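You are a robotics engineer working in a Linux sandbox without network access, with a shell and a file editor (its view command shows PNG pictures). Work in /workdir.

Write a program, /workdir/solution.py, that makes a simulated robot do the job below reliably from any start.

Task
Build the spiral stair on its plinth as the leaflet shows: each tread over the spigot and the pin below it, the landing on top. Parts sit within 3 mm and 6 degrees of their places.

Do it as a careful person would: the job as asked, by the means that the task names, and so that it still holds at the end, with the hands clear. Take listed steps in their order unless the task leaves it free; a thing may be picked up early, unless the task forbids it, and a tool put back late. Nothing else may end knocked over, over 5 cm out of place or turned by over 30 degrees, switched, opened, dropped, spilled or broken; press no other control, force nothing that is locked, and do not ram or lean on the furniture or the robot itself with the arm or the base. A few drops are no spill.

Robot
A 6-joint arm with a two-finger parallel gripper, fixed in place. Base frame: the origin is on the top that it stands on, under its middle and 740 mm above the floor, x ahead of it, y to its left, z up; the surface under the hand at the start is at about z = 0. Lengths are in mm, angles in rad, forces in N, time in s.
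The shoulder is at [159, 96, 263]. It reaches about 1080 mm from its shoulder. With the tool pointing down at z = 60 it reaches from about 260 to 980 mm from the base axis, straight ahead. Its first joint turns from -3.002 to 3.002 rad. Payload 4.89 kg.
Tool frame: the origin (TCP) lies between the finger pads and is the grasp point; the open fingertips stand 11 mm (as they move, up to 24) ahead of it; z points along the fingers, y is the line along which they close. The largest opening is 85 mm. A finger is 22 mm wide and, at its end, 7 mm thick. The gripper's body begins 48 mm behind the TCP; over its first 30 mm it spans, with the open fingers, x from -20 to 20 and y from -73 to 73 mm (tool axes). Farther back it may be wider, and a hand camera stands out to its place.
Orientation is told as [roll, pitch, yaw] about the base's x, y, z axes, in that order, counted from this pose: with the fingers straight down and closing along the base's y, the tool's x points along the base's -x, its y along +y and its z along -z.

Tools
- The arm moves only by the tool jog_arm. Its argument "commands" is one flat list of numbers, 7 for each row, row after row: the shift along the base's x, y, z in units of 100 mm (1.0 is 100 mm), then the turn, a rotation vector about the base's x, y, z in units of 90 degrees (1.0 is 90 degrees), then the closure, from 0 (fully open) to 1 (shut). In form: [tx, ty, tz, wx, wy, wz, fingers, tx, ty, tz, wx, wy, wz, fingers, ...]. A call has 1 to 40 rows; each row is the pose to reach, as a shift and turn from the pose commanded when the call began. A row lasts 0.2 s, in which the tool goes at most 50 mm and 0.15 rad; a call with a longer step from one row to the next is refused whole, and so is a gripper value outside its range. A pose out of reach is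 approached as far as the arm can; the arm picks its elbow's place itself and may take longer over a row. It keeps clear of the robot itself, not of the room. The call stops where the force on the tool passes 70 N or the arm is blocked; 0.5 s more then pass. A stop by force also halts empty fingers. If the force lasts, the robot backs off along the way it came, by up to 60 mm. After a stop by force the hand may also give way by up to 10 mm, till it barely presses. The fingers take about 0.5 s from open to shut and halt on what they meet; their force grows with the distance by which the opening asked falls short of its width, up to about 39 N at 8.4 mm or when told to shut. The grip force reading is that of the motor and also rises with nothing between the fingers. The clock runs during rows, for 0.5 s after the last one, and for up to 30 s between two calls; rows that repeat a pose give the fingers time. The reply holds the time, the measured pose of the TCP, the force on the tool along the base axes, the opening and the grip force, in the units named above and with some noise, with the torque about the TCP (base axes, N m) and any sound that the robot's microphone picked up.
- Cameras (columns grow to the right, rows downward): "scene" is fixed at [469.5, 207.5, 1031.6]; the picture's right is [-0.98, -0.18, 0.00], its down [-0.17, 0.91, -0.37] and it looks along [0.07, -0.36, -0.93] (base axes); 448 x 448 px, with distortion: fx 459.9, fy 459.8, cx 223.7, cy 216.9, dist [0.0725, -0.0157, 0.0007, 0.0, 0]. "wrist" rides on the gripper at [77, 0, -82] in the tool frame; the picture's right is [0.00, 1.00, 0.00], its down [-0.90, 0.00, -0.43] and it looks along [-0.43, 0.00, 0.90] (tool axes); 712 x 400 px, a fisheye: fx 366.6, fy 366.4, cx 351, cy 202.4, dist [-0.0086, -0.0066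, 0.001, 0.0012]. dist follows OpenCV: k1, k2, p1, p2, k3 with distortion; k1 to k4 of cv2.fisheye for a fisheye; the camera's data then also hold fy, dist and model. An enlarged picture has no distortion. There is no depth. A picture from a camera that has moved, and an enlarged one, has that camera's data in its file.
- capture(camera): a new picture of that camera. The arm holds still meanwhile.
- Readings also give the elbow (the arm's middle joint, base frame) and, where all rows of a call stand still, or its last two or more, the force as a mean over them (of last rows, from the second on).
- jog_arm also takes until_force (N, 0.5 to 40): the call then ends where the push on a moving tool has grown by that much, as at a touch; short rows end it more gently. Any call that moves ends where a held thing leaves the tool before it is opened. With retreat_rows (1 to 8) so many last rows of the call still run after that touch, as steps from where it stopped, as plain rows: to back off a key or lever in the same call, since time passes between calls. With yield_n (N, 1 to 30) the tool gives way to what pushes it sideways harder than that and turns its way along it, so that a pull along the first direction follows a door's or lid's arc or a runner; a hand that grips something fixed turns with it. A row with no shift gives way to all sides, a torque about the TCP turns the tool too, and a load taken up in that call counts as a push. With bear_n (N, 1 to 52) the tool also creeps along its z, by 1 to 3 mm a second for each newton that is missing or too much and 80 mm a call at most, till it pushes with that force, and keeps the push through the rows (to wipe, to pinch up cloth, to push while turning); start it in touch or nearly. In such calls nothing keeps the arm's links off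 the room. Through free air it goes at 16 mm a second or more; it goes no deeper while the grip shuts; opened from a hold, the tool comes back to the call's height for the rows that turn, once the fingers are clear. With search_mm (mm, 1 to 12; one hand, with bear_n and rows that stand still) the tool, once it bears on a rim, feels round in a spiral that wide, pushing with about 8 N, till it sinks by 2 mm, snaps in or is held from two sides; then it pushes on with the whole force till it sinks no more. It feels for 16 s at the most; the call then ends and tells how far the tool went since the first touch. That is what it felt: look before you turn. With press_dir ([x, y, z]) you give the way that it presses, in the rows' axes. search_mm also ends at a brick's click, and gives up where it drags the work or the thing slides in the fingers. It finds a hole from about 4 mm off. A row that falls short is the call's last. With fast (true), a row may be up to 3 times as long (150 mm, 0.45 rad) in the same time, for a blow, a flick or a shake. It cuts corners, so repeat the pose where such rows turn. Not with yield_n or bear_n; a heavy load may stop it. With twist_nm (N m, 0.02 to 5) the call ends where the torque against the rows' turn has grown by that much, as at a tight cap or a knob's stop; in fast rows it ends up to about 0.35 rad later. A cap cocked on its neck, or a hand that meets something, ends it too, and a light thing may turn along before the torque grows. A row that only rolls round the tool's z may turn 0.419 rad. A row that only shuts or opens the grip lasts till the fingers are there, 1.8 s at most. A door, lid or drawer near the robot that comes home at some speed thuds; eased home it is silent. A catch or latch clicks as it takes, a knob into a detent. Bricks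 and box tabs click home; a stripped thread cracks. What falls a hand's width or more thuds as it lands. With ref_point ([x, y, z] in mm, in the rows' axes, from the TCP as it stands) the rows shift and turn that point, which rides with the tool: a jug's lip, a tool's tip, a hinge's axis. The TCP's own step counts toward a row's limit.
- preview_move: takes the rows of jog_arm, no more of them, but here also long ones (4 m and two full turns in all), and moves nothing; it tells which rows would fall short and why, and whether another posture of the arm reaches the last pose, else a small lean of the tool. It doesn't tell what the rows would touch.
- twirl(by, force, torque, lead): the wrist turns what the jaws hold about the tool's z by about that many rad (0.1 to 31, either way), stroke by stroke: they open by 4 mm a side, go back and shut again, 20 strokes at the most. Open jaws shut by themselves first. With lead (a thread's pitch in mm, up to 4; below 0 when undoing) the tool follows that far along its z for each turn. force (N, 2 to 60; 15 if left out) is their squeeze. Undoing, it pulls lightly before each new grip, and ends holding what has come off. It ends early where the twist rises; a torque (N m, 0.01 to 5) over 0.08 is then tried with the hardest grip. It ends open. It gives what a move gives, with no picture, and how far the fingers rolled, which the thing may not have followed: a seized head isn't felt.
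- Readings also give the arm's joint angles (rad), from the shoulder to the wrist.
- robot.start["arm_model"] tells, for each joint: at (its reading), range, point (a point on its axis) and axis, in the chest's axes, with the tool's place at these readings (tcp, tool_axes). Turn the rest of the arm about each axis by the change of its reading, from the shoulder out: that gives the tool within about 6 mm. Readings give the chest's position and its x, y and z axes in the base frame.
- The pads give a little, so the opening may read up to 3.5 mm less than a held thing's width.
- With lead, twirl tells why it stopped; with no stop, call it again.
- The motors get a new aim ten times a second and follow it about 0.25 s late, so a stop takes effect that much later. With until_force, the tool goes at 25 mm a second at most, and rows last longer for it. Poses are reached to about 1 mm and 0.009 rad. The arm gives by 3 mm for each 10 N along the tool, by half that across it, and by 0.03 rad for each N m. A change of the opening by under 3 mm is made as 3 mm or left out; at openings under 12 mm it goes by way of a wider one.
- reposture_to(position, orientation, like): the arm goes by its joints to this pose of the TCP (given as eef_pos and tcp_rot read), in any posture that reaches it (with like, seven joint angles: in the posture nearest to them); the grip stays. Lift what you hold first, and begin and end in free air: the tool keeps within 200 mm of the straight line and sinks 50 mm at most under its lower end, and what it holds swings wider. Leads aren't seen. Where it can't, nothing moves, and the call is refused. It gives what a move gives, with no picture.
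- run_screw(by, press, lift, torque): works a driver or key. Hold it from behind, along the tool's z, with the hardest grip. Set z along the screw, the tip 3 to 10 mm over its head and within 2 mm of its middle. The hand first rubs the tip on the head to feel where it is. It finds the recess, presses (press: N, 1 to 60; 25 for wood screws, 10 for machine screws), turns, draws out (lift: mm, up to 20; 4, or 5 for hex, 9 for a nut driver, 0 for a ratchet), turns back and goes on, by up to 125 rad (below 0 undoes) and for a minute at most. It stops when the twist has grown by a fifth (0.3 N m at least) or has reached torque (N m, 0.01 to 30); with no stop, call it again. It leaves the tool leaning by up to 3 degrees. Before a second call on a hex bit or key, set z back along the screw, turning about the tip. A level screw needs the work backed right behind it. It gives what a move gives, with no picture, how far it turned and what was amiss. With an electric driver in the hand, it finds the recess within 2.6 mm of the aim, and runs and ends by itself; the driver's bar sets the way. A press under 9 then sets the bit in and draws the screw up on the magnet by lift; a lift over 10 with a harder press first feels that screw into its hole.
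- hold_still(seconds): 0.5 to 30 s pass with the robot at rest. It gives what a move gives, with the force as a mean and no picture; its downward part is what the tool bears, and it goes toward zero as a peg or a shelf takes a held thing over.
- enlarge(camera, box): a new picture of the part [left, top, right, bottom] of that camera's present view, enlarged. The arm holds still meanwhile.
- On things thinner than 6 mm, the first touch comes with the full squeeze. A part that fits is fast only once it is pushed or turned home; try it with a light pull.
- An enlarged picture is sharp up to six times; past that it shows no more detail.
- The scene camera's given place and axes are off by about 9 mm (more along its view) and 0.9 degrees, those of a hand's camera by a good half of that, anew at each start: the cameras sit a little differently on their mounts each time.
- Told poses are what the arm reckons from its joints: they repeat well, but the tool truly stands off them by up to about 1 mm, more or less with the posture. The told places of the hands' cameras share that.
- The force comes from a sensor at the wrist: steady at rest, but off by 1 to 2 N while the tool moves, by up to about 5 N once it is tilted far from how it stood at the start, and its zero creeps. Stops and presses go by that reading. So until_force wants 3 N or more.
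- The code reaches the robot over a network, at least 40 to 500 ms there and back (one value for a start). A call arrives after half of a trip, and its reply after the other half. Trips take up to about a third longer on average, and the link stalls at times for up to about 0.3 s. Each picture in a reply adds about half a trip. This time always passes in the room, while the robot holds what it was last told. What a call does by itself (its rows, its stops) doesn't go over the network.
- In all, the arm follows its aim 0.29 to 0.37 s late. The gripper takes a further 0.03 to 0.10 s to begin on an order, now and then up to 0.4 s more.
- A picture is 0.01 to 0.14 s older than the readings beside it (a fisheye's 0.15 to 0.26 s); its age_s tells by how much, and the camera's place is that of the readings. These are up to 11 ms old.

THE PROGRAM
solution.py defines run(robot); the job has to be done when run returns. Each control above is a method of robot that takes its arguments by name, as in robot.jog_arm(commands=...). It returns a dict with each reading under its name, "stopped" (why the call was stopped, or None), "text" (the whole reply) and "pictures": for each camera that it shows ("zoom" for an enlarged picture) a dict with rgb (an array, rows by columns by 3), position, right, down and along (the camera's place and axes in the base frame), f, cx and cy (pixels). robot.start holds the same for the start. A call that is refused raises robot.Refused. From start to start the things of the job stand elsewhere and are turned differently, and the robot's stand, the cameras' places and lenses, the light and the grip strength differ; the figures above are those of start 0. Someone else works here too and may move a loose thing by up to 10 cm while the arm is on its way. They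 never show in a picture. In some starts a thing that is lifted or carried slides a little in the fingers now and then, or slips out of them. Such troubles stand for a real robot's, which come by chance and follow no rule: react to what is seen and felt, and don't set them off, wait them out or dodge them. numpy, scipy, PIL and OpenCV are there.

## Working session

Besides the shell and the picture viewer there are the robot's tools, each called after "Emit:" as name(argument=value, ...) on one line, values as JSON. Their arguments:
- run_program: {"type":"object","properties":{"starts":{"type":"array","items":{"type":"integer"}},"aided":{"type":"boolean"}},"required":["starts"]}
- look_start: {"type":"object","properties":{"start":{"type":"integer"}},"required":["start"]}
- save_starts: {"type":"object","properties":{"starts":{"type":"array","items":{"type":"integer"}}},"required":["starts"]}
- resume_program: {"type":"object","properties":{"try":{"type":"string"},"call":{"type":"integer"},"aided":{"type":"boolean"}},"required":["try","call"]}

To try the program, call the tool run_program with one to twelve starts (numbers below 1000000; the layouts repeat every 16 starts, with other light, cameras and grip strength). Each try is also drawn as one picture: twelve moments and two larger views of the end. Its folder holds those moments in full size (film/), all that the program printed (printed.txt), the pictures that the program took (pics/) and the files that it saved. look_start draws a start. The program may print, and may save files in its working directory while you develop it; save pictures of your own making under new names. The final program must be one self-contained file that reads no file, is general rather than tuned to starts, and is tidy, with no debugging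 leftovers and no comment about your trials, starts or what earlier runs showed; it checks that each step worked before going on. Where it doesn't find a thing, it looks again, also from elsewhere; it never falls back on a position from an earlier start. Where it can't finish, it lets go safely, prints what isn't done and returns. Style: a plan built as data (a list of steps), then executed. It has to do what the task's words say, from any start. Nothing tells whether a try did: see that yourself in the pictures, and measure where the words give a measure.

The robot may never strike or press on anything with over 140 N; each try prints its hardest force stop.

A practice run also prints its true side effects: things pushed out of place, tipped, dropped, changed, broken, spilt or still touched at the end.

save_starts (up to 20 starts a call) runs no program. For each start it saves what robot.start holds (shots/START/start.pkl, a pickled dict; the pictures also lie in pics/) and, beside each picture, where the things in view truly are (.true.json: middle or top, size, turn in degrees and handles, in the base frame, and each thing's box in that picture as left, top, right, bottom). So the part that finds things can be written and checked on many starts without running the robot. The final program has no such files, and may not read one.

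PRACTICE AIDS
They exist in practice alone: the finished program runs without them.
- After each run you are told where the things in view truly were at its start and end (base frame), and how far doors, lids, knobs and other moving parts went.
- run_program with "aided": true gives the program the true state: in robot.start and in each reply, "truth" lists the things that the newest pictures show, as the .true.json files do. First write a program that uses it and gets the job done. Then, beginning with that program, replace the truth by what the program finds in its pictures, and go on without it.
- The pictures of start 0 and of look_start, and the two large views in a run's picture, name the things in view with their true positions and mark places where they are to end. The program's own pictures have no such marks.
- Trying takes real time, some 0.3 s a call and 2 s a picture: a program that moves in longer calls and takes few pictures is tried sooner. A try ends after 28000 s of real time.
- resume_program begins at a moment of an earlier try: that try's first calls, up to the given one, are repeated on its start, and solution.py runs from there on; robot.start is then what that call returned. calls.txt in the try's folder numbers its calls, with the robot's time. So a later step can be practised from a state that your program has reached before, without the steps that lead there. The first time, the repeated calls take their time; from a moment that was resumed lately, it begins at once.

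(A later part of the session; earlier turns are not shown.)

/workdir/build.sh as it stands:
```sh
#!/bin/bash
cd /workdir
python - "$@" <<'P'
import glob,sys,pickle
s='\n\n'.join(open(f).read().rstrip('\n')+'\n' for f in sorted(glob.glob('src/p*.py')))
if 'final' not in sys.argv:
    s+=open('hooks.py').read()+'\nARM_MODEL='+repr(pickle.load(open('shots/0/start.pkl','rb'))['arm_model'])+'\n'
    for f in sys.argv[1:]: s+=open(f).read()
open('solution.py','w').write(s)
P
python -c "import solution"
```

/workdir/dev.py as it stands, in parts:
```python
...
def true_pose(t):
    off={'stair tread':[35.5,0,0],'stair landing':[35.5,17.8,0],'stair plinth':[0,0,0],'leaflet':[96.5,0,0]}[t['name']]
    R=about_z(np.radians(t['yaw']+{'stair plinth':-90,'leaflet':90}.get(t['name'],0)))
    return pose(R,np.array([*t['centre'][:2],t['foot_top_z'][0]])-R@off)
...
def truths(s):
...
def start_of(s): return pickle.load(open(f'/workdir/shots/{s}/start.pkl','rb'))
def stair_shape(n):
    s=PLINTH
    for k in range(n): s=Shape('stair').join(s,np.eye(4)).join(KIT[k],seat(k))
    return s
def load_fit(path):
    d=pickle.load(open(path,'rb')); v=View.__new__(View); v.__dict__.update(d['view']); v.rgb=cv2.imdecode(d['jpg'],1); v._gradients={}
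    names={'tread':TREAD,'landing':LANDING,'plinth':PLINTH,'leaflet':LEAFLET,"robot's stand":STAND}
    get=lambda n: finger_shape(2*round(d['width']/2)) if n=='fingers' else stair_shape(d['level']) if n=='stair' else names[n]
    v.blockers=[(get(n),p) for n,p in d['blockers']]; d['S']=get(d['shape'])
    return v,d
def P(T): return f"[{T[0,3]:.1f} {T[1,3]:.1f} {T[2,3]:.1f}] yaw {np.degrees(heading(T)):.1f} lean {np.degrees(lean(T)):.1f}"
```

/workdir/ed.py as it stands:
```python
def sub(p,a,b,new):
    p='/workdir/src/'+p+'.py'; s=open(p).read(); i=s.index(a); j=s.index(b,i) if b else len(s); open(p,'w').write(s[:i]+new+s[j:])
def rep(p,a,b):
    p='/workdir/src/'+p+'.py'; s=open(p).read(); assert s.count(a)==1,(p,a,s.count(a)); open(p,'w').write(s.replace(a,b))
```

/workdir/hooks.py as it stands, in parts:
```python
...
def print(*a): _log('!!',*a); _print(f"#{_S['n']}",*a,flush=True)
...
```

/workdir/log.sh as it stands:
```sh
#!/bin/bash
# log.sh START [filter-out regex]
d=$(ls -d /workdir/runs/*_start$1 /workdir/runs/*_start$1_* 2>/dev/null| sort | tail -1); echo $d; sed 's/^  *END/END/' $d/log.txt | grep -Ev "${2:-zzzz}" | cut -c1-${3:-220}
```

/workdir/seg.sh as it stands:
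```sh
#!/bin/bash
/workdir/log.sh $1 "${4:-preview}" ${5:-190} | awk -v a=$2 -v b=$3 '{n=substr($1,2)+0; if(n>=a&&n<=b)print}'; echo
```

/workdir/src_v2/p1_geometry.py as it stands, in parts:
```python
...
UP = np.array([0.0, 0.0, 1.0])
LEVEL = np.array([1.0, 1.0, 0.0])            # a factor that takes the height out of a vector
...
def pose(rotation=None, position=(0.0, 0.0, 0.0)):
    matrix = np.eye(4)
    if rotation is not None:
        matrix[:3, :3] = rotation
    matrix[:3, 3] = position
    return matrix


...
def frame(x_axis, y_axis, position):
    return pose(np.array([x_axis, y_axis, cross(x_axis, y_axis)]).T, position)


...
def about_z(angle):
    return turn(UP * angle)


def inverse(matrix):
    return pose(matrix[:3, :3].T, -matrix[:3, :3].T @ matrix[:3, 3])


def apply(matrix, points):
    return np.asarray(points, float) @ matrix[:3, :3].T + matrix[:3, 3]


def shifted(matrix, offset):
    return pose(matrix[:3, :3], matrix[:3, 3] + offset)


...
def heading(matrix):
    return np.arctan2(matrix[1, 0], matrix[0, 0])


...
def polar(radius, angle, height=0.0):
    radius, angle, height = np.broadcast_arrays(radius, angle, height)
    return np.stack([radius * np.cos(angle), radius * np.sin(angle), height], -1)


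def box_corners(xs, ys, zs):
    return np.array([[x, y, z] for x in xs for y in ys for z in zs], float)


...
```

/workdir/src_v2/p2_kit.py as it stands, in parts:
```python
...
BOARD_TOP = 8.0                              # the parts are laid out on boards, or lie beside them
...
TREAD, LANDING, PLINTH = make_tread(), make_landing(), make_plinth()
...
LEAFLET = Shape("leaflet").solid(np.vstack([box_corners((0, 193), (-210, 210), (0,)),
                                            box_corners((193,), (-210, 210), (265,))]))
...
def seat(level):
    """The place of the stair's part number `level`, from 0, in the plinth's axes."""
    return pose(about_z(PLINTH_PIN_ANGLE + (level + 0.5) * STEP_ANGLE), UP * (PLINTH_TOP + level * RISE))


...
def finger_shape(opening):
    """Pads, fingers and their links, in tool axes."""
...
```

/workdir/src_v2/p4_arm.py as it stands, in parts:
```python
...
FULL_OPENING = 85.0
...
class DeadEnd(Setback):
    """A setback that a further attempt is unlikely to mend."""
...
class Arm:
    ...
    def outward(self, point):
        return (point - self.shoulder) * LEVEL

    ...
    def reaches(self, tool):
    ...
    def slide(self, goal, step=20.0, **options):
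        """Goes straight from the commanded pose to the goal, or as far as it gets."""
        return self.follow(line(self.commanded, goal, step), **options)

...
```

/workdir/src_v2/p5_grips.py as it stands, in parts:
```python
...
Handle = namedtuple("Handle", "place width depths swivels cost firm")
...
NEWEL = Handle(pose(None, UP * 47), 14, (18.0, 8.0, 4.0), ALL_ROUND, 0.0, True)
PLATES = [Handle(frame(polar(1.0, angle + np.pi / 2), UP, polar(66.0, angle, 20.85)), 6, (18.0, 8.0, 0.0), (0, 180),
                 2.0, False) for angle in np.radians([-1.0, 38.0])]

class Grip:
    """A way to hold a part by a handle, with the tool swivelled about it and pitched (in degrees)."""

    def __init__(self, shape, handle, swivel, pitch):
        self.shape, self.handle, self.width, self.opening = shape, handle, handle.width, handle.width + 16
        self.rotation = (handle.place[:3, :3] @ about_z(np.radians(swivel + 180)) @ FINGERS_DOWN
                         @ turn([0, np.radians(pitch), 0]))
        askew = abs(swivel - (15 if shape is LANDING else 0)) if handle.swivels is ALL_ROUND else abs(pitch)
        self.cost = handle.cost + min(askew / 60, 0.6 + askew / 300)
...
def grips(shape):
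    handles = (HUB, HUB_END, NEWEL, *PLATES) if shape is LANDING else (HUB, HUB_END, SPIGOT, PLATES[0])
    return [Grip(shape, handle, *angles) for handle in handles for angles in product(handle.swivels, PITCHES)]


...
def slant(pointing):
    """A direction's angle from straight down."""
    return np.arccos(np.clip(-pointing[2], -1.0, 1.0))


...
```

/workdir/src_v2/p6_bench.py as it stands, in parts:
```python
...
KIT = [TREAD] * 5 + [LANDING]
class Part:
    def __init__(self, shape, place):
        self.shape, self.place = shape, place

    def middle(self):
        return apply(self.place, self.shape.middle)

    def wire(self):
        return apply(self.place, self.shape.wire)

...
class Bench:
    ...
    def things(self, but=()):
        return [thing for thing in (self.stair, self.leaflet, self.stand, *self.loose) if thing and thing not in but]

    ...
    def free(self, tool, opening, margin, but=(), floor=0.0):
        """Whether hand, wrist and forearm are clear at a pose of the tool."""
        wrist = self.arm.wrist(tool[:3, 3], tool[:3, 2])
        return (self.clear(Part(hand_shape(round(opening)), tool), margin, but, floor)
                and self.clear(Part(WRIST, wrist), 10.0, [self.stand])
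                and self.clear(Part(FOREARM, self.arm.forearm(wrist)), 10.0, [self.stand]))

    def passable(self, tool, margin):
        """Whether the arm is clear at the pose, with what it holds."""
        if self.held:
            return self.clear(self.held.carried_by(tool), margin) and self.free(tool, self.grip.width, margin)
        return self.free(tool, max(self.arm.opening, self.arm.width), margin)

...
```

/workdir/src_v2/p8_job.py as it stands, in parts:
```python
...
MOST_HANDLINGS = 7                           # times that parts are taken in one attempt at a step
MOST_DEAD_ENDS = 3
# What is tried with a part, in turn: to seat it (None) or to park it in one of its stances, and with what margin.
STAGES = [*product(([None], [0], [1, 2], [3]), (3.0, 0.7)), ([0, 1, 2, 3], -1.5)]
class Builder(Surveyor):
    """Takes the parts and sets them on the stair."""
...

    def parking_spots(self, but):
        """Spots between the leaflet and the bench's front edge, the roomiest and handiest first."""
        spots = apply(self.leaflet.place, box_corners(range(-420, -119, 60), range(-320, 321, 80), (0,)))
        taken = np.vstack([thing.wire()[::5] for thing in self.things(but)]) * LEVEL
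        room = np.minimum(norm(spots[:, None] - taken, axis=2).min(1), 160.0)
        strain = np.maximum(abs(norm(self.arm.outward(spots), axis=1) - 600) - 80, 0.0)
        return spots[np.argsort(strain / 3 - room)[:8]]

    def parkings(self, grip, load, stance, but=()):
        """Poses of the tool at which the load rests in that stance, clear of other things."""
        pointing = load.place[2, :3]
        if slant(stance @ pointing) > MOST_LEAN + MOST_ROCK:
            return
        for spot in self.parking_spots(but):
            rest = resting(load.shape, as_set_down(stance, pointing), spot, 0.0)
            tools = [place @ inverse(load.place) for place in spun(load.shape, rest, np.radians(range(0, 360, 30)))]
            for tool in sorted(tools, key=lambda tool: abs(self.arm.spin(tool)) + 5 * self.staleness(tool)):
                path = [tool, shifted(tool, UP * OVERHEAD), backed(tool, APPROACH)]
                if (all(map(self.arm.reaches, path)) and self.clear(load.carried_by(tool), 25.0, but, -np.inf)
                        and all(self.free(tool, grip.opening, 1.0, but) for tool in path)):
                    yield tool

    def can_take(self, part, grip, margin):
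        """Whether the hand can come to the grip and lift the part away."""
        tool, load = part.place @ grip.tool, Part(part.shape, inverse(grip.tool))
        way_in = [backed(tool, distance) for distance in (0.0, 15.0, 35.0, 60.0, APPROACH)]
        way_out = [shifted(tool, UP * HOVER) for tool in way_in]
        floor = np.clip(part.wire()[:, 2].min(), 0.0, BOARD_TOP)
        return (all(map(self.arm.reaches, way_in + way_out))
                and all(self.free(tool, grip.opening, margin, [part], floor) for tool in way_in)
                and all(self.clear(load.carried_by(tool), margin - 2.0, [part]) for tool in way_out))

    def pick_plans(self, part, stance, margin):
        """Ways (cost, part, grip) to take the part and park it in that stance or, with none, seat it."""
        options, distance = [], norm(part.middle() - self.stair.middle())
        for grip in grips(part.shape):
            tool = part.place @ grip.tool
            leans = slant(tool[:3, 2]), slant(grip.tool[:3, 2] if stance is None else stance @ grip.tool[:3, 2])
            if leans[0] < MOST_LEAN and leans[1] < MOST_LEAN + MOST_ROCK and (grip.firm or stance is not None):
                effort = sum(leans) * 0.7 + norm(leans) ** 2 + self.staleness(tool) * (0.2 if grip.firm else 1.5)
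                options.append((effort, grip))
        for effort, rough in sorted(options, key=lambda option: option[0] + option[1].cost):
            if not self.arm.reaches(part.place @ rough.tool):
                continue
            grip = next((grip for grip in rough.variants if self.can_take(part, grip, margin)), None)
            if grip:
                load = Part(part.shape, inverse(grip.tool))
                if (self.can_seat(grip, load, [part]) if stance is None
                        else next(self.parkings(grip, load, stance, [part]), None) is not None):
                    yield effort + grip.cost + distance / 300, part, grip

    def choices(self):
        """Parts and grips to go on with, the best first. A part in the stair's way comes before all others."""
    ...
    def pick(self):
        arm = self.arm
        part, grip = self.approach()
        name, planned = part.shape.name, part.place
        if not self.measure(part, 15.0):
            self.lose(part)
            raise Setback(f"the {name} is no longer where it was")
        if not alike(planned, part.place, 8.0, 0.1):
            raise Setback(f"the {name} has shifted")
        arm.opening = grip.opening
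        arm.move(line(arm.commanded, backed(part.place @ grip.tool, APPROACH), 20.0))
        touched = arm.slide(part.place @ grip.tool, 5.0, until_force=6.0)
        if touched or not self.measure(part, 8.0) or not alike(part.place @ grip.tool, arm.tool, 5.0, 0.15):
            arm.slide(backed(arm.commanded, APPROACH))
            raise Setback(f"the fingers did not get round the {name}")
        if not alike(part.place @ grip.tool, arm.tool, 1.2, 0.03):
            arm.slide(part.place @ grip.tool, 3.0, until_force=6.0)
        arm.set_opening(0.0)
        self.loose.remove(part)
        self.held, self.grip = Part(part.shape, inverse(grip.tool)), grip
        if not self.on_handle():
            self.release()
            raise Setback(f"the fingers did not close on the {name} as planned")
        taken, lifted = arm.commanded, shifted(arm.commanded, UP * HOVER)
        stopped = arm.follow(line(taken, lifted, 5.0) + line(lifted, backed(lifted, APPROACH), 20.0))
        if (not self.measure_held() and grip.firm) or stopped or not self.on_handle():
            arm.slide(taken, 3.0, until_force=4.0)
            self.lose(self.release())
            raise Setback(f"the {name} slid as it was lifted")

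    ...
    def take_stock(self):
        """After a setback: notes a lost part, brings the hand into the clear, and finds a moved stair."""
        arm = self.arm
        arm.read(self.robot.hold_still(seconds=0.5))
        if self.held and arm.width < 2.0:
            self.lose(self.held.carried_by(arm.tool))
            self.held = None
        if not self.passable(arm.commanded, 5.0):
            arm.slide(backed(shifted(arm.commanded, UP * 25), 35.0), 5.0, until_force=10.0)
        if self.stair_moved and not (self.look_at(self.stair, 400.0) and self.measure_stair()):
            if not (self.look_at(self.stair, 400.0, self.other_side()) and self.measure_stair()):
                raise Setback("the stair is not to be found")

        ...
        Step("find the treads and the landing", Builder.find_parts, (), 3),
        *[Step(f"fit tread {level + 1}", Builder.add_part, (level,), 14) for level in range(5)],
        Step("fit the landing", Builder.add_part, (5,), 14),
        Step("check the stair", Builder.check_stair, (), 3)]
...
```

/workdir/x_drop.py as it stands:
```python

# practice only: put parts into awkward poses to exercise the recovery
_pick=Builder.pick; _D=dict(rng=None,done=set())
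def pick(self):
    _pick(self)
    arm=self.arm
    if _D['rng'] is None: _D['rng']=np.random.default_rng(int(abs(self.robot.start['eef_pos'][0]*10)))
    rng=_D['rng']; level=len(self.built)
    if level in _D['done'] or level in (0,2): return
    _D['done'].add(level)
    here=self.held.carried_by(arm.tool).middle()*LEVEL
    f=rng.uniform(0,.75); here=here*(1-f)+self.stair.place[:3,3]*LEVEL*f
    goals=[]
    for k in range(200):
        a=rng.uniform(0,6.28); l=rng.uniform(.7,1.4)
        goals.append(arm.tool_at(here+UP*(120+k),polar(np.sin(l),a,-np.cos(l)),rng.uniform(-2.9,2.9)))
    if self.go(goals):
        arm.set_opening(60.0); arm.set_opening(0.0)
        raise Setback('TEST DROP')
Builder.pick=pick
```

```bash
cd /workdir && python - <<'E'
from ed import *
rep('p6_bench',"""        self.shape, self.place = shape, place

    def middle""","""        self.shape, self.place = shape, place
        self.bumps = []                      # widths of the handles on the way to which a finger met something

    def middle""")
rep('p8_job',"""        floor = np.clip(part.wire()[:, 2].min(), 0.0, BOARD_TOP)
""","""        floor = BOARD_TOP if part.bumps else np.clip(part.wire()[:, 2].min(), 0.0, BOARD_TOP)
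""")
rep('p8_job',"""            if not self.arm.reaches(part.place @ rough.tool):
""","""            if part.bumps.count(rough.width) >= MOST_BUMPS or not self.arm.reaches(part.place @ rough.tool):
""")
rep('p8_job',"""        touched = arm.slide(part.place @ grip.tool, 5.0, until_force=6.0)
""","""        touched = arm.slide(part.place @ grip.tool, 5.0, until_force=6.0)
        if touched:
            part.bumps.append(grip.width)
""")
rep('p8_job',"""MOST_DEAD_ENDS = 3
""","""MOST_BUMPS = 3                               # after so many, another handle is taken
MOST_DEAD_ENDS = 3
""")
rep('p8_job',"(level,), 14)","(level,), 20)")
rep('p8_job',"(5,), 14)","(5,), 20)")
E
cat t6.py | head -40; cat x_wrap.py | head -30
```

```text
from dev import *
import re
def test(v,T,tag,wrist):
    L=true_pose([t for t in T if t['name']=='leaflet'][0]); P=true_pose([t for t in T if t['name']=='stair plinth'][0])
    v.blockers=[(PLINTH,P)]
    if wrist:
        tool=v.told@inverse(MOUNT); v.blockers.append((finger_shape(84),tool))
    ps=[p for p in patches(v) if norm(p-P[:3,3])<650 and apply(inverse(L),p)[0]<(0 if abs(apply(inverse(L),p)[1])<210 else 200)]
    parts=[np.array([*t['centre'][:2],26]) for t in T if t['name'] in('stair tread','stair landing')]
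    vis=[p for p in parts if v.shows(p+box_corners((-25,25),(-25,25),(0,))).all() and (not wrist or norm((p-v.camera[:3,3])[:2])<330)]
    d=[min([norm(q-p) for q in ps]+[999]) for p in vis]
    false=[(apply(inverse(L),q)[:2].round().tolist()) for q in ps if min(norm(q-p) for p in parts)>60]
    return d,false
d0=start_of(0); MOUNT=inverse(pose(FINGERS_DOWN,d0['eef_pos']))@View(d0['pictures']['wrist']).told
tot={'scene':[], 'wrist':[]}; F={'scene':[], 'wrist':[]}; N={'scene':0,'wrist':0}
for s in STARTS:
    T=truths(s); d=start_of(s); vs=[(c,View(d['pictures'][c]),c) for c in('scene','wrist')]
    for r in glob.glob(f'runs/01[01]_start{s}'):
        vs+=[('wrist',load_view(f),f) for f in sorted(glob.glob(r+'/pics/*wrist.png'))[1:(12 if s==9 else 7)]]
    for c,v,tag in vs:
        dd,false=test(v,T,tag,c=='wrist'); tot[c]+=dd; F[c]+=false; N[c]+=1
        if max(dd+[0])>55: print(s,tag,np.round(dd))
for c in tot: print(c,N[c],len(tot[c]),np.percentile(tot[c],[50,90,97]),'false',len(F[c]),'in the middle',len([f for f in F[c] if abs(f[1])<400]),[f for f in F[c] if abs(f[1])<400][::6][:25])

def run(robot):
    arm=Arm(robot)
    def J(r): return r['joint angles'], r['eef_pos'], r['tcp_rot'], r['stopped']
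    p=arm.tool[:3,3]+[0,0,100]
    a=arm.tool_at(p,-UP,-2.6)
    print(arm.follow(arm.swing(arm.tool,a,30)))
    # unwrapped
    for sign in (1,):
        b=arm.tool_at(p,-UP,2.4)
        path=arm.swing(a,b,30)
        print(len(path))
        rows=[];prev=np.zeros(3)
        for t in path:
            v=turn_vector(t[:3,:3]@arm.commanded[:3,:3].T)
            alt=v-2*np.pi*unit(v)
            v=min((v,alt),key=lambda x:norm(x-prev)); prev=v
            rows+=[0,0,0,*v/(np.pi/2),0]
        rows=[float(x) for x in rows]
        print('wrapped',robot.preview_move(commands=arm.rows(path))['text'][:300])
        try:
            print('unwrapped',robot.preview_move(commands=rows)['text'][:300])
            print(J(robot.jog_arm(commands=rows)))
        except robot.Refused as e: print('refused',e)
    # flipped posture test
    r=robot.hold_still(seconds=0.5); print(r['text'])
```

```bash
cd /workdir && cat > t7.py <<'E'
from dev import *
class R:
    Refused=RuntimeError
    def __init__(s,n): s.start=start_of(n)
def builder(n,level):
    b=Builder(R(n)); T=truths(n)
    b.stair=Part(stair_shape(level),true_pose([t for t in T if t['name']=='stair plinth'][0]))
    b.leaflet=Part(LEAFLET,true_pose([t for t in T if t['name']=='leaflet'][0]))
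    b.built=[Part(KIT[k],seat(k)) for k in range(level)]
    along=b.leaflet.place[:3,1]; b.arm.rear=-along*np.sign(b.arm.outward(b.stair.place[:3,3])@along)
    return b
if __name__=='__main__':
    v,d=load_fit('runs/019_start29/fit056.pkl'); b=builder(29,3); p=Part(TREAD,d['place']); b.loose=[p]
    for bumps in ([],[12],[12]*3):
        p.bumps=bumps; t=time.time(); print('bumps',bumps)
        for part,g in islice(b.choices(),6):
            tool=part.place@g.tool
            print('  w',g.width,round(g.cost,1),P(g.tool),'slant',np.degrees(slant(tool[:3,2])).round(),'low',apply(tool,finger_shape(g.opening).wire)[:,2].min().round(1))
        print(time.time()-t)
E
python t7.py
```

```text
bumps []
  w 12 8.5 [5.0 -18.7 44.0] yaw -75.0 lean 105.0 slant 32.0 low -0.9
  w 12 8.6 [5.0 -18.7 44.0] yaw 105.0 lean 105.0 slant 32.0 low -0.9
  w 12 8.5 [-0.0 -22.4 38.5] yaw -90.0 lean 90.0 slant 43.0 low -0.7
  w 12 8.5 [-0.0 -22.4 38.5] yaw 90.0 lean 90.0 slant 43.0 low -0.7
  w 12 8.5 [5.0 -18.7 44.0] yaw -75.0 lean 105.0 slant 32.0 low -0.9
  w 12 8.6 [5.0 -18.7 44.0] yaw 105.0 lean 105.0 slant 32.0 low -0.9
7.060219049453735
bumps [12]
3.4319183826446533
bumps [12, 12, 12]
3.030139684677124
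```

```bash
cd /workdir && python - <<'E'
from ed import *
sub('p5_grips',"PLATES = [","class Grip:",'''PLATES = [Handle(frame(polar(1.0, angle + np.pi / 2), UP, polar(radius, angle, 20.85)), 6, depths, (0, 180), 2.0, False)
          for angle in np.radians([-1.0, 38.0])
          for radius, depths in ((66.0, (18.0, 8.0, 0.0)), (44.0, (4.0, -4.0, -12.0)))]


''')
rep('p5_grips',"SPIGOT, PLATES[0])","SPIGOT, *PLATES[:2])")
E
sed -n 14,24p src/p5_grips.py; python t7.py
```

```text
SPIGOT = Handle(pose(None, UP * 30), 12, (7.0, 4.8, 3.3, 2.0), ALL_ROUND, 4.0, False)
NEWEL = Handle(pose(None, UP * 47), 14, (18.0, 8.0, 4.0), ALL_ROUND, 0.0, True)
PLATES = [Handle(frame(polar(1.0, angle + np.pi / 2), UP, polar(radius, angle, 20.85)), 6, depths, (0, 180), 2.0, False)
          for angle in np.radians([-1.0, 38.0])
          for radius, depths in ((66.0, (18.0, 8.0, 0.0)), (44.0, (4.0, -4.0, -12.0)))]


class Grip:
    """A way to hold a part by a handle, with the tool swivelled about it and pitched (in degrees)."""

    def __init__(self, shape, handle, swivel, pitch):
bumps []
  w 6 4.5 [43.4 -36.9 20.9] yaw 179.0 lean 90.0 slant 44.0 low 46.4
  w 6 4.5 [43.4 -36.9 20.9] yaw -1.0 lean 90.0 slant 44.0 low 46.4
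  w 6 5.7 [44.5 -37.9 20.9] yaw -166.0 lean 90.0 slant 29.0 low 46.4
  w 6 5.7 [44.5 -37.9 20.9] yaw 14.0 lean 90.0 slant 29.0 low 46.4
  w 6 4.5 [43.4 -36.9 20.9] yaw 179.0 lean 90.0 slant 44.0 low 46.4
  w 6 4.5 [43.4 -36.9 20.9] yaw -1.0 lean 90.0 slant 44.0 low 46.4
3.091486692428589
bumps [12]
  w 6 4.5 [43.4 -36.9 20.9] yaw 179.0 lean 90.0 slant 44.0 low 46.4
  w 6 4.5 [43.4 -36.9 20.9] yaw -1.0 lean 90.0 slant 44.0 low 46.4
  w 6 5.7 [44.5 -37.9 20.9] yaw -166.0 lean 90.0 slant 29.0 low 46.4
  w 6 5.7 [44.5 -37.9 20.9] yaw 14.0 lean 90.0 slant 29.0 low 46.4
  w 6 4.5 [43.4 -36.9 20.9] yaw 179.0 lean 90.0 slant 44.0 low 46.4
  w 6 4.5 [43.4 -36.9 20.9] yaw -1.0 lean 90.0 slant 44.0 low 46.4
0.9888217449188232
bumps [12, 12, 12]
  w 6 4.5 [43.4 -36.9 20.9] yaw 179.0 lean 90.0 slant 44.0 low 46.4
  w 6 4.5 [43.4 -36.9 20.9] yaw -1.0 lean 90.0 slant 44.0 low 46.4
  w 6 5.7 [44.5 -37.9 20.9] yaw -166.0 lean 90.0 slant 29.0 low 46.4
  w 6 5.7 [44.5 -37.9 20.9] yaw 14.0 lean 90.0 slant 29.0 low 46.4
  w 6 4.5 [43.4 -36.9 20.9] yaw 179.0 lean 90.0 slant 44.0 low 46.4
  w 6 4.5 [43.4 -36.9 20.9] yaw -1.0 lean 90.0 slant 44.0 low 46.4
0.8573763370513916
```

```bash
cd /workdir && ./build.sh x_drop.py && grep -c "bumps" solution.py
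```

```text
4
```

Emit:
run_program(starts=[29,23,17,18,21,22,25,30], aided=true)

```text
start 29: the program ran to its end; ended at 651 s after 336 calls; force stops 0; side effects: none; picture: runs/020_start29/film.png
truly, at the start (base frame, mm): stair plinth middle [582.0, -169.0, 17.0], turned -43.0 degrees; stair tread middle [278.0, 1.0, 46.0], turned 78.0 degrees; stair tread middle [399.0, -99.0, 46.0], turned 42.0 degrees; stair tread middle [415.0, 81.0, 46.0], turned -85.0 degrees; stair tread middle [682.0, -346.0, 46.0], turned 50.0 degrees; stair tread middle [768.0, -432.0, 46.0], turned 43.0 degrees; stair landing middle [888.0, -293.0, 52.0], turned -119.0 degrees; tread board middle [405.0, -6.0, 4.0], turned -42.0 degrees; leaflet middle [771.0, 7.0, 133.0], turned -45.0 degrees
truly, at the end (base frame, mm): stair plinth middle [582.0, -169.0, 17.0], turned -43.0 degrees; stair tread middle [595.0, -138.0, 156.0], turned 67.0 degrees; stair tread middle [568.0, -202.0, 60.0], turned -113.0 degrees; stair tread middle [595.0, -203.0, 84.0], turned -68.0 degrees; stair tread middle [614.0, -184.0, 108.0], turned -23.0 degrees; stair tread middle [614.0, -157.0, 132.0], turned 22.0 degrees; stair landing middle [551.0, -145.0, 186.0], turned 112.0 degrees; leaflet middle [771.0, 7.0, 133.0], turned -45.0 degrees; tread board middle [405.0, -5.0, 4.0], turned -42.0 degrees; landing board middle [774.0, -336.0, 4.0], turned -45.0 degrees
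#72 fit tread 2: TEST DROP
#150 fit tread 4: the tread has left the fingers
#169 fit tread 4: TEST DROP
#227 fit tread 5: stopped in row 8: the held thing left the tool; the commanded pose is now the measured one
#269 fit the landing: TEST DROP
#336 The stair is built.
#336 END built 6 calls 336 real 605 cpu 80

start 23: the program ran to its end; ended at 1417 s after 526 calls; force stops 0; side effects: none; picture: runs/020_start23/film.png
truly, at the start (base frame, mm): stair plinth middle [503.0, -263.0, 17.0], turned 171.0 degrees; stair tread middle [720.0, -191.0, 46.0], turned 169.0 degrees; stair tread middle [716.0, -4.0, 38.0], turned 174.0 degrees; stair tread middle [848.0, -175.0, 46.0], turned -5.0 degrees; stair tread middle [323.0, -187.0, 46.0], turned -85.0 degrees; stair tread middle [202.0, -187.0, 46.0], turned -92.0 degrees; stair landing middle [184.0, -328.0, 52.0], turned -167.0 degrees; leaflet middle [502.0, -510.0, 133.0], turned 180.0 degrees; landing board middle [265.0, -260.0, 4.0], turned 180.0 degrees
truly, at the end (base frame, mm): stair plinth middle [503.0, -263.0, 17.0], turned 171.0 degrees; stair tread middle [484.0, -293.0, 132.0], turned -123.0 degrees; stair tread middle [474.0, -244.0, 84.0], turned 147.0 degrees; stair tread middle [469.0, -270.0, 108.0], turned -169.0 degrees; stair tread middle [497.0, -228.0, 60.0], turned 101.0 degrees; stair tread middle [701.0, 143.0, -7.0], turned 39.0 degrees; stair landing middle [184.0, -328.0, 52.0], turned -167.0 degrees; leaflet middle [502.0, -510.0, 133.0], turned 180.0 degrees; landing board middle [265.0, -260.0, 4.0], turned -180.0 degrees; tread board middle [755.0, -260.0, 4.0], turned -180.0 degrees
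#43 fit tread 1: the tread is no longer where it was
#80 fit tread 2: the tread has left the fingers
#100 fit tread 2: TEST DROP
#168 fit tread 4: TEST DROP
#179 fit tread 4: the fingers did not get round the tread
#218 fit tread 5: TEST DROP
#235 fit tread 5: stopped in row 8: the held thing left the tool; the commanded pose is now the measured one
#258 fit tread 5: the tread is no longer where it was
#332 fit tread 5: no tread can be gripped where it lies
#410 fit tread 5: a tread is not to be found
#419 fit tread 5: the tread is no longer where it was
#525 fit tread 5: a tread is not to be found
#526 Not done: fit tread 5; fit the landing; check the stair
#526 END built 4 calls 526 real 1561 cpu 669

start 17: the program ran to its end; ended at 592 s after 288 calls; force stops 0; side effects: none; picture: runs/020_start17/film.png
truly, at the start (base frame, mm): stair plinth middle [493.0, -247.0, 17.0], turned -180.0 degrees; stair tread middle [825.0, -171.0, 46.0], turned 107.0 degrees; stair tread middle [696.0, -187.0, 46.0], turned -96.0 degrees; stair tread middle [805.0, -321.0, 46.0], turned -132.0 degrees; stair tread middle [324.0, -180.0, 46.0], turned -86.0 degrees; stair tread middle [203.0, -177.0, 46.0], turned -93.0 degrees; stair landing middle [260.0, -328.0, 52.0], turned 165.0 degrees
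truly, at the end (base frame, mm): stair plinth middle [493.0, -247.0, 17.0], turned -180.0 degrees; stair tread middle [506.0, -280.0, 156.0], turned -70.0 degrees; stair tread middle [461.0, -232.0, 84.0], turned 155.0 degrees; stair tread middle [460.0, -259.0, 108.0], turned -160.0 degrees; stair tread middle [481.0, -214.0, 60.0], turned 111.0 degrees; stair tread middle [479.0, -279.0, 132.0], turned -115.0 degrees; stair landing middle [533.0, -245.0, 186.0], turned -24.0 degrees; leaflet middle [512.0, -505.0, 133.0], turned -180.0 degrees; landing board middle [265.0, -251.0, 4.0], turned 179.0 degrees; tread board middle [755.0, -260.0, 4.0], turned 180.0 degrees
#71 fit tread 2: TEST DROP
#133 fit tread 4: TEST DROP
#194 fit tread 5: TEST DROP
#256 fit the landing: TEST DROP
#288 The stair is built.
#288 END built 6 calls 288 real 628 cpu 125

start 18: the program ran to its end; ended at 724 s after 313 calls; force stops 0; side effects: none; picture: runs/020_start18/film.png
truly, at the start (base frame, mm): stair plinth middle [510.0, -240.0, 17.0], turned 180.0 degrees; stair tread middle [870.0, -165.0, 46.0], turned 40.0 degrees; stair tread middle [670.0, -126.0, 38.0], turned -122.0 degrees; stair tread middle [783.0, -343.0, 46.0], turned -4.0 degrees; stair tread middle [332.0, -213.0, 46.0], turned -21.0 degrees; stair tread middle [202.0, -187.0, 46.0], turned -92.0 degrees; stair landing middle [187.0, -397.0, 52.0], turned 172.0 degrees; landing board middle [265.0, -260.0, 4.0], turned 180.0 degrees; leaflet middle [523.0, -507.0, 133.0], turned 179.0 degrees
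truly, at the end (base frame, mm): stair plinth middle [510.0, -240.0, 17.0], turned -180.0 degrees; stair tread middle [524.0, -273.0, 156.0], turned -68.0 degrees; stair tread middle [478.0, -253.0, 108.0], turned -159.0 degrees; stair tread middle [478.0, -226.0, 84.0], turned 156.0 degrees; stair tread middle [498.0, -207.0, 60.0], turned 110.0 degrees; stair tread middle [497.0, -272.0, 132.0], turned -113.0 degrees; stair landing middle [550.0, -237.0, 186.0], turned -22.0 degrees; leaflet middle [523.0, -507.0, 133.0], turned 179.0 degrees; landing board middle [265.0, -260.0, 4.0], turned -180.0 degrees; tread board middle [755.0, -260.0, 4.0], turned -180.0 degrees
#73 fit tread 2: TEST DROP
#91 fit tread 2: the tread has left the fingers
#173 fit tread 4: TEST DROP
#234 fit tread 5: TEST DROP
#276 fit the landing: TEST DROP
#279 fit the landing: a landing is not to be found
#313 The stair is built.
#313 END built 6 calls 313 real 919 cpu 352

start 21: the program ran to its end; ended at 737 s after 348 calls; force stops 0; side effects: none; picture: runs/020_start21/film.png
truly, at the start (base frame, mm): stair plinth middle [509.0, -183.0, 17.0], turned 173.0 degrees; stair tread middle [812.0, -114.0, 46.0], turned -87.0 degrees; stair tread middle [711.0, -36.0, 43.0], turned -171.0 degrees; stair tread middle [752.0, -252.0, 46.0], turned -173.0 degrees; stair tread middle [320.0, -134.0, 46.0], turned -88.0 degrees; stair tread middle [200.0, -129.0, 46.0], turned -93.0 degrees; stair landing middle [199.0, -278.0, 52.0], turned 165.0 degrees; leaflet middle [512.0, -456.0, 133.0], turned -179.0 degrees; landing board middle [258.0, -204.0, 4.0], turned 177.0 degrees
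truly, at the end (base frame, mm): stair plinth middle [509.0, -183.0, 17.0], turned 173.0 degrees; stair tread middle [475.0, -191.0, 108.0], turned -168.0 degrees; stair tread middle [490.0, -213.0, 132.0], turned -123.0 degrees; stair tread middle [502.0, -148.0, 60.0], turned 103.0 degrees; stair tread middle [479.0, -164.0, 84.0], turned 147.0 degrees; stair tread middle [517.0, -219.0, 156.0], turned -78.0 degrees; stair landing middle [549.0, -188.0, 186.0], turned -33.0 degrees; leaflet middle [512.0, -456.0, 133.0], turned -179.0 degrees; landing board middle [258.0, -204.0, 4.0], turned 177.0 degrees; tread board middle [754.0, -190.0, 4.0], turned -177.0 degrees
#73 fit tread 2: TEST DROP
#152 fit tread 4: TEST DROP
#194 fit tread 5: TEST DROP
#211 fit tread 5: stopped in row 19: the held thing left the tool; the commanded pose is now the measured one
#270 fit the landing: TEST DROP
#284 fit the landing: the landing has left the fingers
#297 fit the landing: the landing has left the fingers
#348 The stair is built.
#348 END built 6 calls 348 real 654 cpu 105

start 22: the program ran to its end; ended at 651 s after 313 calls; force stops 0; side effects: none; picture: runs/020_start22/film.png
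truly, at the start (base frame, mm): stair plinth middle [261.0, -543.0, 17.0], turned -79.0 degrees; stair tread middle [249.0, -183.0, 46.0], turned 98.0 degrees; stair tread middle [229.0, -357.0, 46.0], turned -8.0 degrees; stair tread middle [368.0, -328.0, 46.0], turned 165.0 degrees; stair tread middle [231.0, -742.0, 46.0], turned 1.0 degrees; stair tread middle [223.0, -863.0, 46.0], turned -6.0 degrees; stair landing middle [359.0, -840.0, 52.0], turned -178.0 degrees; tread board middle [304.0, -301.0, 4.0], turned -92.0 degrees; leaflet middle [550.0, -540.0, 133.0], turned -90.0 degrees; landing board middle [299.0, -805.0, 4.0], turned -94.0 degrees
truly, at the end (base frame, mm): stair plinth middle [261.0, -543.0, 17.0], turned -79.0 degrees; stair tread middle [279.0, -572.0, 108.0], turned -58.0 degrees; stair tread middle [230.0, -561.0, 60.0], turned -149.0 degrees; stair tread middle [253.0, -577.0, 84.0], turned -103.0 degrees; stair tread middle [295.0, -550.0, 132.0], turned -13.0 degrees; stair tread middle [290.0, -523.0, 156.0], turned 32.0 degrees; stair landing middle [251.0, -504.0, 186.0], turned 77.0 degrees; leaflet middle [554.0, -540.0, 133.0], turned -90.0 degrees; tread board middle [304.0, -301.0, 4.0], turned -92.0 degrees; landing board middle [299.0, -805.0, 4.0], turned -94.0 degrees
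#77 fit tread 2: TEST DROP
#113 fit tread 3: the tread has left the fingers
#158 fit tread 4: TEST DROP
#220 fit tread 5: TEST DROP
#282 fit the landing: TEST DROP
#313 The stair is built.
#313 END built 6 calls 313 real 682 cpu 150

start 25: the program ran to its end; ended at 529 s after 280 calls; force stops 0; side effects: none; picture: runs/020_start25/film.png
truly, at the start (base frame, mm): stair plinth middle [519.0, -287.0, 17.0], turned 179.0 degrees; stair tread middle [817.0, -237.0, 46.0], turned -90.0 degrees; stair tread middle [701.0, -178.0, 46.0], turned 71.0 degrees; stair tread middle [735.0, -389.0, 46.0], turned -90.0 degrees; stair tread middle [331.0, -229.0, 46.0], turned 25.0 degrees; stair tread middle [202.0, -237.0, 46.0], turned -92.0 degrees; stair landing middle [224.0, -415.0, 52.0], turned -86.0 degrees; leaflet middle [510.0, -550.0, 133.0], turned 180.0 degrees; lime spindle blank middle [50.0, -613.0, 23.0], turned 101.0 degrees; landing board middle [265.0, -310.0, 4.0], turned 180.0 degrees; cherry spindle blank middle [-35.0, -605.0, 18.0], turned 84.0 degrees
truly, at the end (base frame, mm): stair plinth middle [519.0, -287.0, 17.0], turned 179.0 degrees; stair tread middle [485.0, -298.0, 108.0], turned -161.0 degrees; stair tread middle [531.0, -319.0, 156.0], turned -71.0 degrees; stair tread middle [487.0, -271.0, 84.0], turned 154.0 degrees; stair tread middle [507.0, -253.0, 60.0], turned 109.0 degrees; stair tread middle [503.0, -318.0, 132.0], turned -116.0 degrees; stair landing middle [559.0, -285.0, 186.0], turned -26.0 degrees; leaflet middle [510.0, -550.0, 133.0], turned 180.0 degrees; tread board middle [755.0, -310.0, 4.0], turned 180.0 degrees; landing board middle [265.0, -310.0, 4.0], turned 180.0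 degrees
#72 fit tread 2: TEST DROP
#137 fit tread 4: TEST DROP
#178 fit tread 5: TEST DROP
#247 fit the landing: TEST DROP
#280 The stair is built.
#280 END built 6 calls 280 real 477 cpu 59

start 30: the program ran to its end; ended at 629 s after 307 calls; force stops 0; side effects: none; picture: runs/020_start30/film.png
truly, at the start (base frame, mm): stair plinth middle [516.0, -322.0, 17.0], turned -173.0 degrees; stair tread middle [819.0, -205.0, 46.0], turned -4.0 degrees; stair tread middle [696.0, -237.0, 46.0], turned -96.0 degrees; stair tread middle [845.0, -433.0, 46.0], turned -52.0 degrees; stair tread middle [323.0, -237.0, 46.0], turned -85.0 degrees; stair tread middle [202.0, -238.0, 46.0], turned -92.0 degrees; stair landing middle [235.0, -414.0, 52.0], turned 180.0 degrees; lime spindle blank middle [50.0, -613.0, 23.0], turned 101.0 degrees; cherry spindle blank middle [-35.0, -605.0, 18.0], turned 84.0 degrees; walnut spindle blank middle [-110.0, -590.0, 21.0], turned 92.0 degrees; landing board middle [265.0, -310.0, 4.0], turned 180.0 degrees; leaflet middle [510.0, -550.0, 133.0], turned 180.0 degrees
truly, at the end (base frame, mm): stair plinth middle [516.0, -322.0, 17.0], turned -173.0 degrees; stair tread middle [483.0, -312.0, 84.0], turned 162.0 degrees; stair tread middle [500.0, -291.0, 60.0], turned 117.0 degrees; stair tread middle [506.0, -356.0, 132.0], turned -108.0 degrees; stair tread middle [533.0, -354.0, 156.0], turned -63.0 degrees; stair tread middle [486.0, -339.0, 108.0], turned -153.0 degrees; stair landing middle [556.0, -316.0, 186.0], turned -18.0 degrees; leaflet middle [511.0, -553.0, 133.0], turned -179.0 degrees; landing board middle [265.0, -310.0, 4.0], turned 180.0 degrees; tread board middle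 [755.0, -310.0, 4.0], turned -180.0 degrees
#74 fit tread 2: TEST DROP
#111 fit tread 3: the tread has left the fingers
#171 fit tread 4: TEST DROP
#231 fit tread 5: TEST DROP
#273 fit the landing: TEST DROP
#307 The stair is built.
#307 END built 6 calls 307 real 567 cpu 83
```

```bash
cd /workdir && ./seg.sh 23 218 335 'preview|share 0.[0-4]' 170 | head -70; ls runs/020_start23/film
```

```text
#218 !! fit tread 5: TEST DROP
#223   fit081 tread share 0.83 n 474 [392.6 -213.8 14.2] yaw -173.6 lean 90.0 moved 85.0 cpu 1.1
#223 find_parts  cpu 5.0
#225 approach [392.6 -213.8 14.2] yaw -173.6 lean 90.0 grip w6 cost 4.2 [80.8 -9.9 20.9] yaw -141.0 lean 90.0 cpu 0.6
#226   fit082 tread share 0.75 n 511 [392.9 -213.8 14.5] yaw -173.6 lean 89.6 moved 0.4 cpu 0.3
#228   jog 430.0 [327.3, -241.4, 58.3] F [-0.8, -0.1, 0.4] w 22.1 []
#229   fit083 tread share 0.67 n 374 [392.7 -213.7 14.5] yaw -173.5 lean 89.6 moved 0.3 cpu 0.3
#230   TRUE [('stair tread', (365.0, -253.0, 30.0), -173.0, 90)]
#232   fit084 tread share 0.75 n 331 [372.1 -215.0 115.6] yaw -173.4 lean 89.6 moved 0.8 cpu 0.2
#232 measure_held off [ 0.6 -0.3  0.4] [ 0.2 -0.2  0.4] w 6.0 cpu 0.2
#232 pick  cpu 1.5
#235   jog 444.1 [708.4, -35.1, 147.4] F [-2.6, 1.5, -0.1] w 0.0 ['heard: thud', 'stopped in row 8: the held thing left the tool; the commanded pose is now the measured o
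#235 !! fit tread 5: stopped in row 8: the held thing left the tool; the commanded pose is now the measured one
#255   fit101 tread share 0.59 n 400 [671.3 125.3 8.8] yaw 38.7 lean 15.6 moved 59.8 cpu 0.6
#255   fit102 tread share 0.71 n 448 [672.6 119.9 1.2] yaw 38.3 lean 21.5 moved 53.6 cpu 1.9
#255 find_parts  cpu 33.7
#257 approach [672.6 119.9 1.2] yaw 38.3 lean 21.5 grip w30 cost 1.9 [-5.5 -0.8 32.6] yaw 8.0 lean 172.0 cpu 0.1
#258 !! fit tread 5: the tread is no longer where it was
#264   fit109 tread share 0.50 n 550 [554.6 -99.5 100.4] yaw -120.2 lean 139.4 moved 21.2 cpu 1.8
#309   fit167 tread share 0.71 n 220 [216.2 -300.9 8.5] yaw -167.1 lean 0.3 moved 6.1 cpu 1.6
#332   fit195 tread share 0.56 n 443 [299.7 -591.5 79.2] yaw -57.8 lean 82.1 moved 62.6 cpu 1.6
#332 find_parts  cpu 187.5
#332 !! fit tread 5: no tread can be gripped where it lies

00_0s.png
01_47s.png
02_97s.png
03_156s.png
04_257s.png
05_404s.png
06_554s.png
07_735s.png
08_885s.png
09_1044s.png
10_1228s.png
11_1417s.png
```

View /workdir/runs/020_start23/film.png

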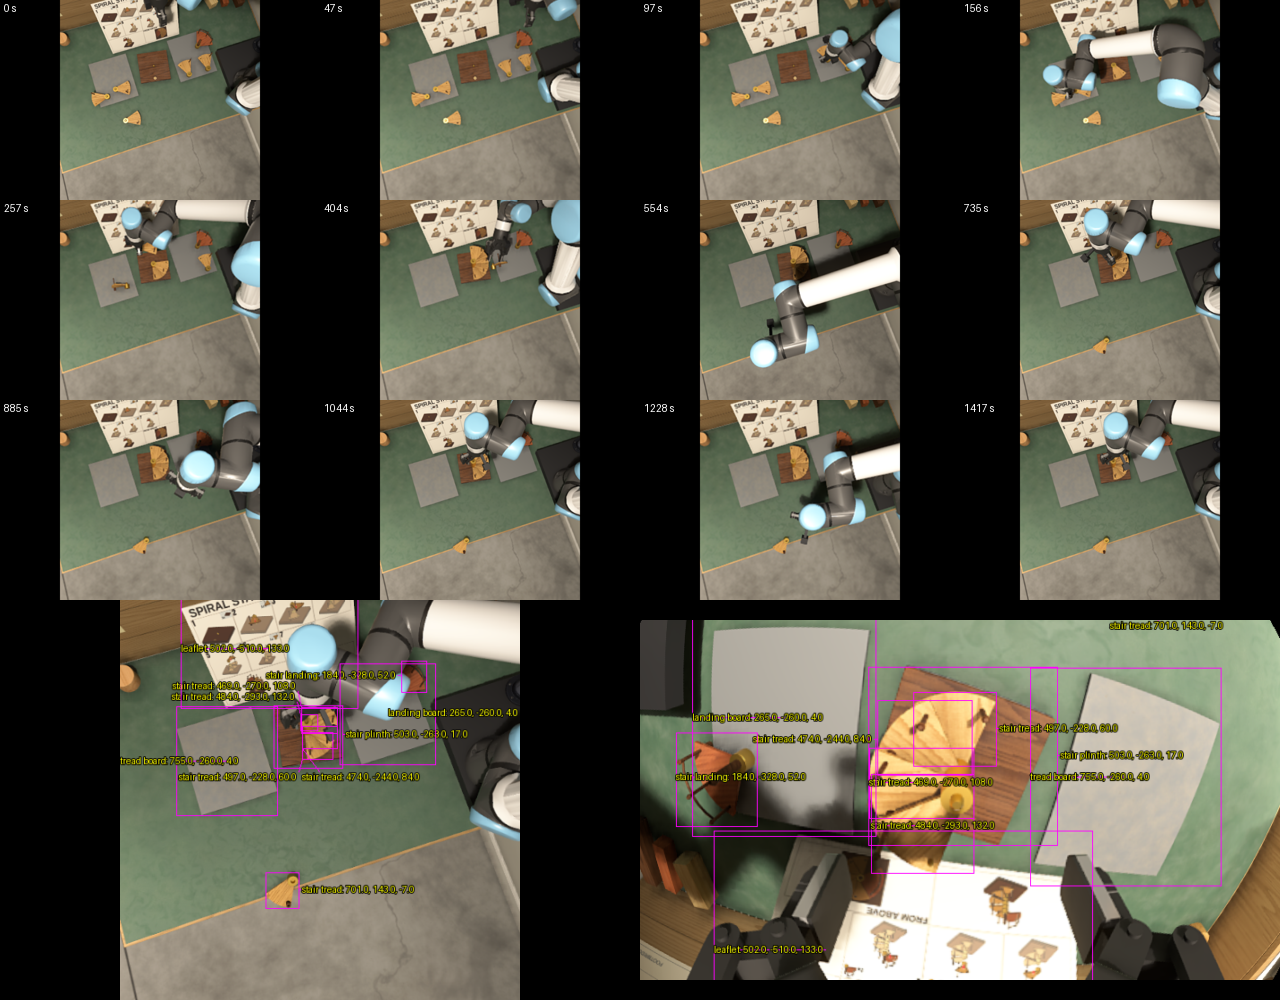

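```bash
cd /workdir && ./seg.sh 18 270 296 'share 0.[0-4]' 200 | head -40; sed -n 274,284p runs/020_start18/calls.txt
```

```text
#270   TRUE [('stair landing', (186.0, -397.0, 52.0), 171.0, 0)]
#272   fit097 landing share 0.90 n 321 [223.8 -384.4 109.8] yaw 171.4 lean 0.2 moved 0.7 cpu 0.1
#272 measure_held off [ 0.3 -0.  -0.7] [-0.2  0.1 -0.8] w 14.1 cpu 0.2
#272 pick  cpu 0.9
#276 !! fit the landing: TEST DROP
#279 !! fit the landing: a landing is not to be found
#281   jog 661.0 [417.4, -310.9, 197.0] F [0.4, 1.2, 0.0] w 85.1 []
#285   fit098 landing share 0.91 n 497 [365.1 -226.2 8.1] yaw 174.6 lean 0.0 moved 11.0 cpu 0.2
#285 find_parts  cpu 1.5
#287 approach [365.1 -226.2 8.1] yaw 174.6 lean 0.0 grip w14 cost 0.0 [0.0 0.0 53.4] yaw 15.0 lean 180.0 cpu 0.2
#288   fit099 landing share 0.92 n 378 [366.2 -226.7 7.9] yaw 174.6 lean 0.2 moved 1.2 cpu 0.1
#290   jog 678.4 [366.1, -227.1, 61.7] F [-0.2, 1.0, 0.1] w 30.4 []
#291   fit100 landing share 0.84 n 411 [366.0 -226.6 8.2] yaw 174.7 lean 0.1 moved 0.3 cpu 0.1
#294   fit101 landing share 0.84 n 319 [366.8 -226.9 109.9] yaw 174.1 lean 0.0 moved 0.3 cpu 0.2
#294 measure_held off [ 0.  -0.2 -0.2] [-0.3  0.  -0.8] w 14.1 cpu 0.2
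#294 pick  cpu 0.7

274 561.2 s jog_arm
275 563.1 s jog_arm
276 565.0 s jog_arm
277 566.1 s hold_still
278 596.3 s capture
279 626.5 s capture
280 657.8 s hold_still
281 661.0 s jog_arm
282 662.4 s preview_move
283 666.9 s jog_arm
284 667.0 s capture
```

```bash
cd /workdir && python - <<'E'
from ed import *
rep('p8_job',"""        if not self.passable(arm.commanded, 5.0):
""","""        if not (self.passable(arm.commanded, 5.0) and self.free(arm.commanded, FULL_OPENING, 5.0)):
""")
sub('p8_job',"    def parking_spots","    def parkings",'''    def parking_spots(self, but):
        """Spots in front of the leaflet; first those that are roomy, handy and far from the bench's front edge."""
        grid = box_corners(range(-420, -119, 60), range(-320, 321, 80), (0,))
        spots = apply(self.leaflet.place, grid)
        taken = np.vstack([thing.wire()[::5] for thing in self.things(but)]) * LEVEL
        room = np.minimum(norm(spots[:, None] - taken, axis=2).min(1), 160.0)
        strain = np.maximum(abs(norm(self.arm.outward(spots), axis=1) - 600) - 80, 0.0)
        brink = np.maximum(-grid[:, 0] - 300, 0.0)
        return spots[np.argsort(strain / 3 + brink / 2 - room)[:10]]

''')
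E
cat > x_move.py <<'E'

# practice only: spoil the believed place of the stair, and give up at the landing, to exercise those branches
_pick=Builder.pick; _D=dict(done=set())
def pick(self):
    _pick(self); level=len(self.built)
    if level in (0,2,4) and level not in _D['done']:
        _D['done'].add(level); rng=np.random.default_rng(level+int(abs(self.robot.start['eef_pos'][0]*10)))
        away=heading(self.leaflet.place)+np.pi
        self.stair.place=shifted(self.stair.place,polar(rng.uniform(30,100),away+rng.uniform(-1.7,1.7)))@pose(about_z(rng.uniform(-.5,.5)))
        print('TEST belief moved')
Builder.pick=pick
_set=Builder.set_on_stair
def set_on_stair(self):
    if len(self.built)==5: raise DeadEnd('TEST give up')
    _set(self)
Builder.set_on_stair=set_on_stair
E
./build.sh x_move.py; python - <<'E'
import sys; sys.path.insert(0,'/workdir')
from t7 import *
for n in (0,6,13,14):
    b=builder(n,2); b.loose=[Part(TREAD if t['name']=='stair tread' else LANDING,true_pose(t)) for t in truths(n) if t['name'] in('stair tread','stair landing')][2:]
    print(n,apply(inverse(b.leaflet.place),b.parking_spots([]))[:,:2].round().astype(int).tolist())
E
```

```text
0 [[-300, 240], [-240, 240], [-300, 320], [-180, 240], [-360, 240], [-240, 320], [-360, 160], [-300, 160], [-360, 320], [-420, 240]]
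6 [[-420, -80], [-420, -160], [-420, 0], [-360, -80], [-360, -160], [-420, -240], [-300, 160], [-360, 0], [-420, 80], [-240, 160]]
13 [[-420, -80], [-420, -160], [-420, 0], [-360, -80], [-420, -240], [-360, 0], [-300, 240], [-360, -160], [-420, 80], [-360, -240]]
14 [[-300, 240], [-240, 240], [-300, 320], [-360, 240], [-360, 160], [-240, 320], [-180, 240], [-300, 160], [-420, 80], [-420, 160]]
```

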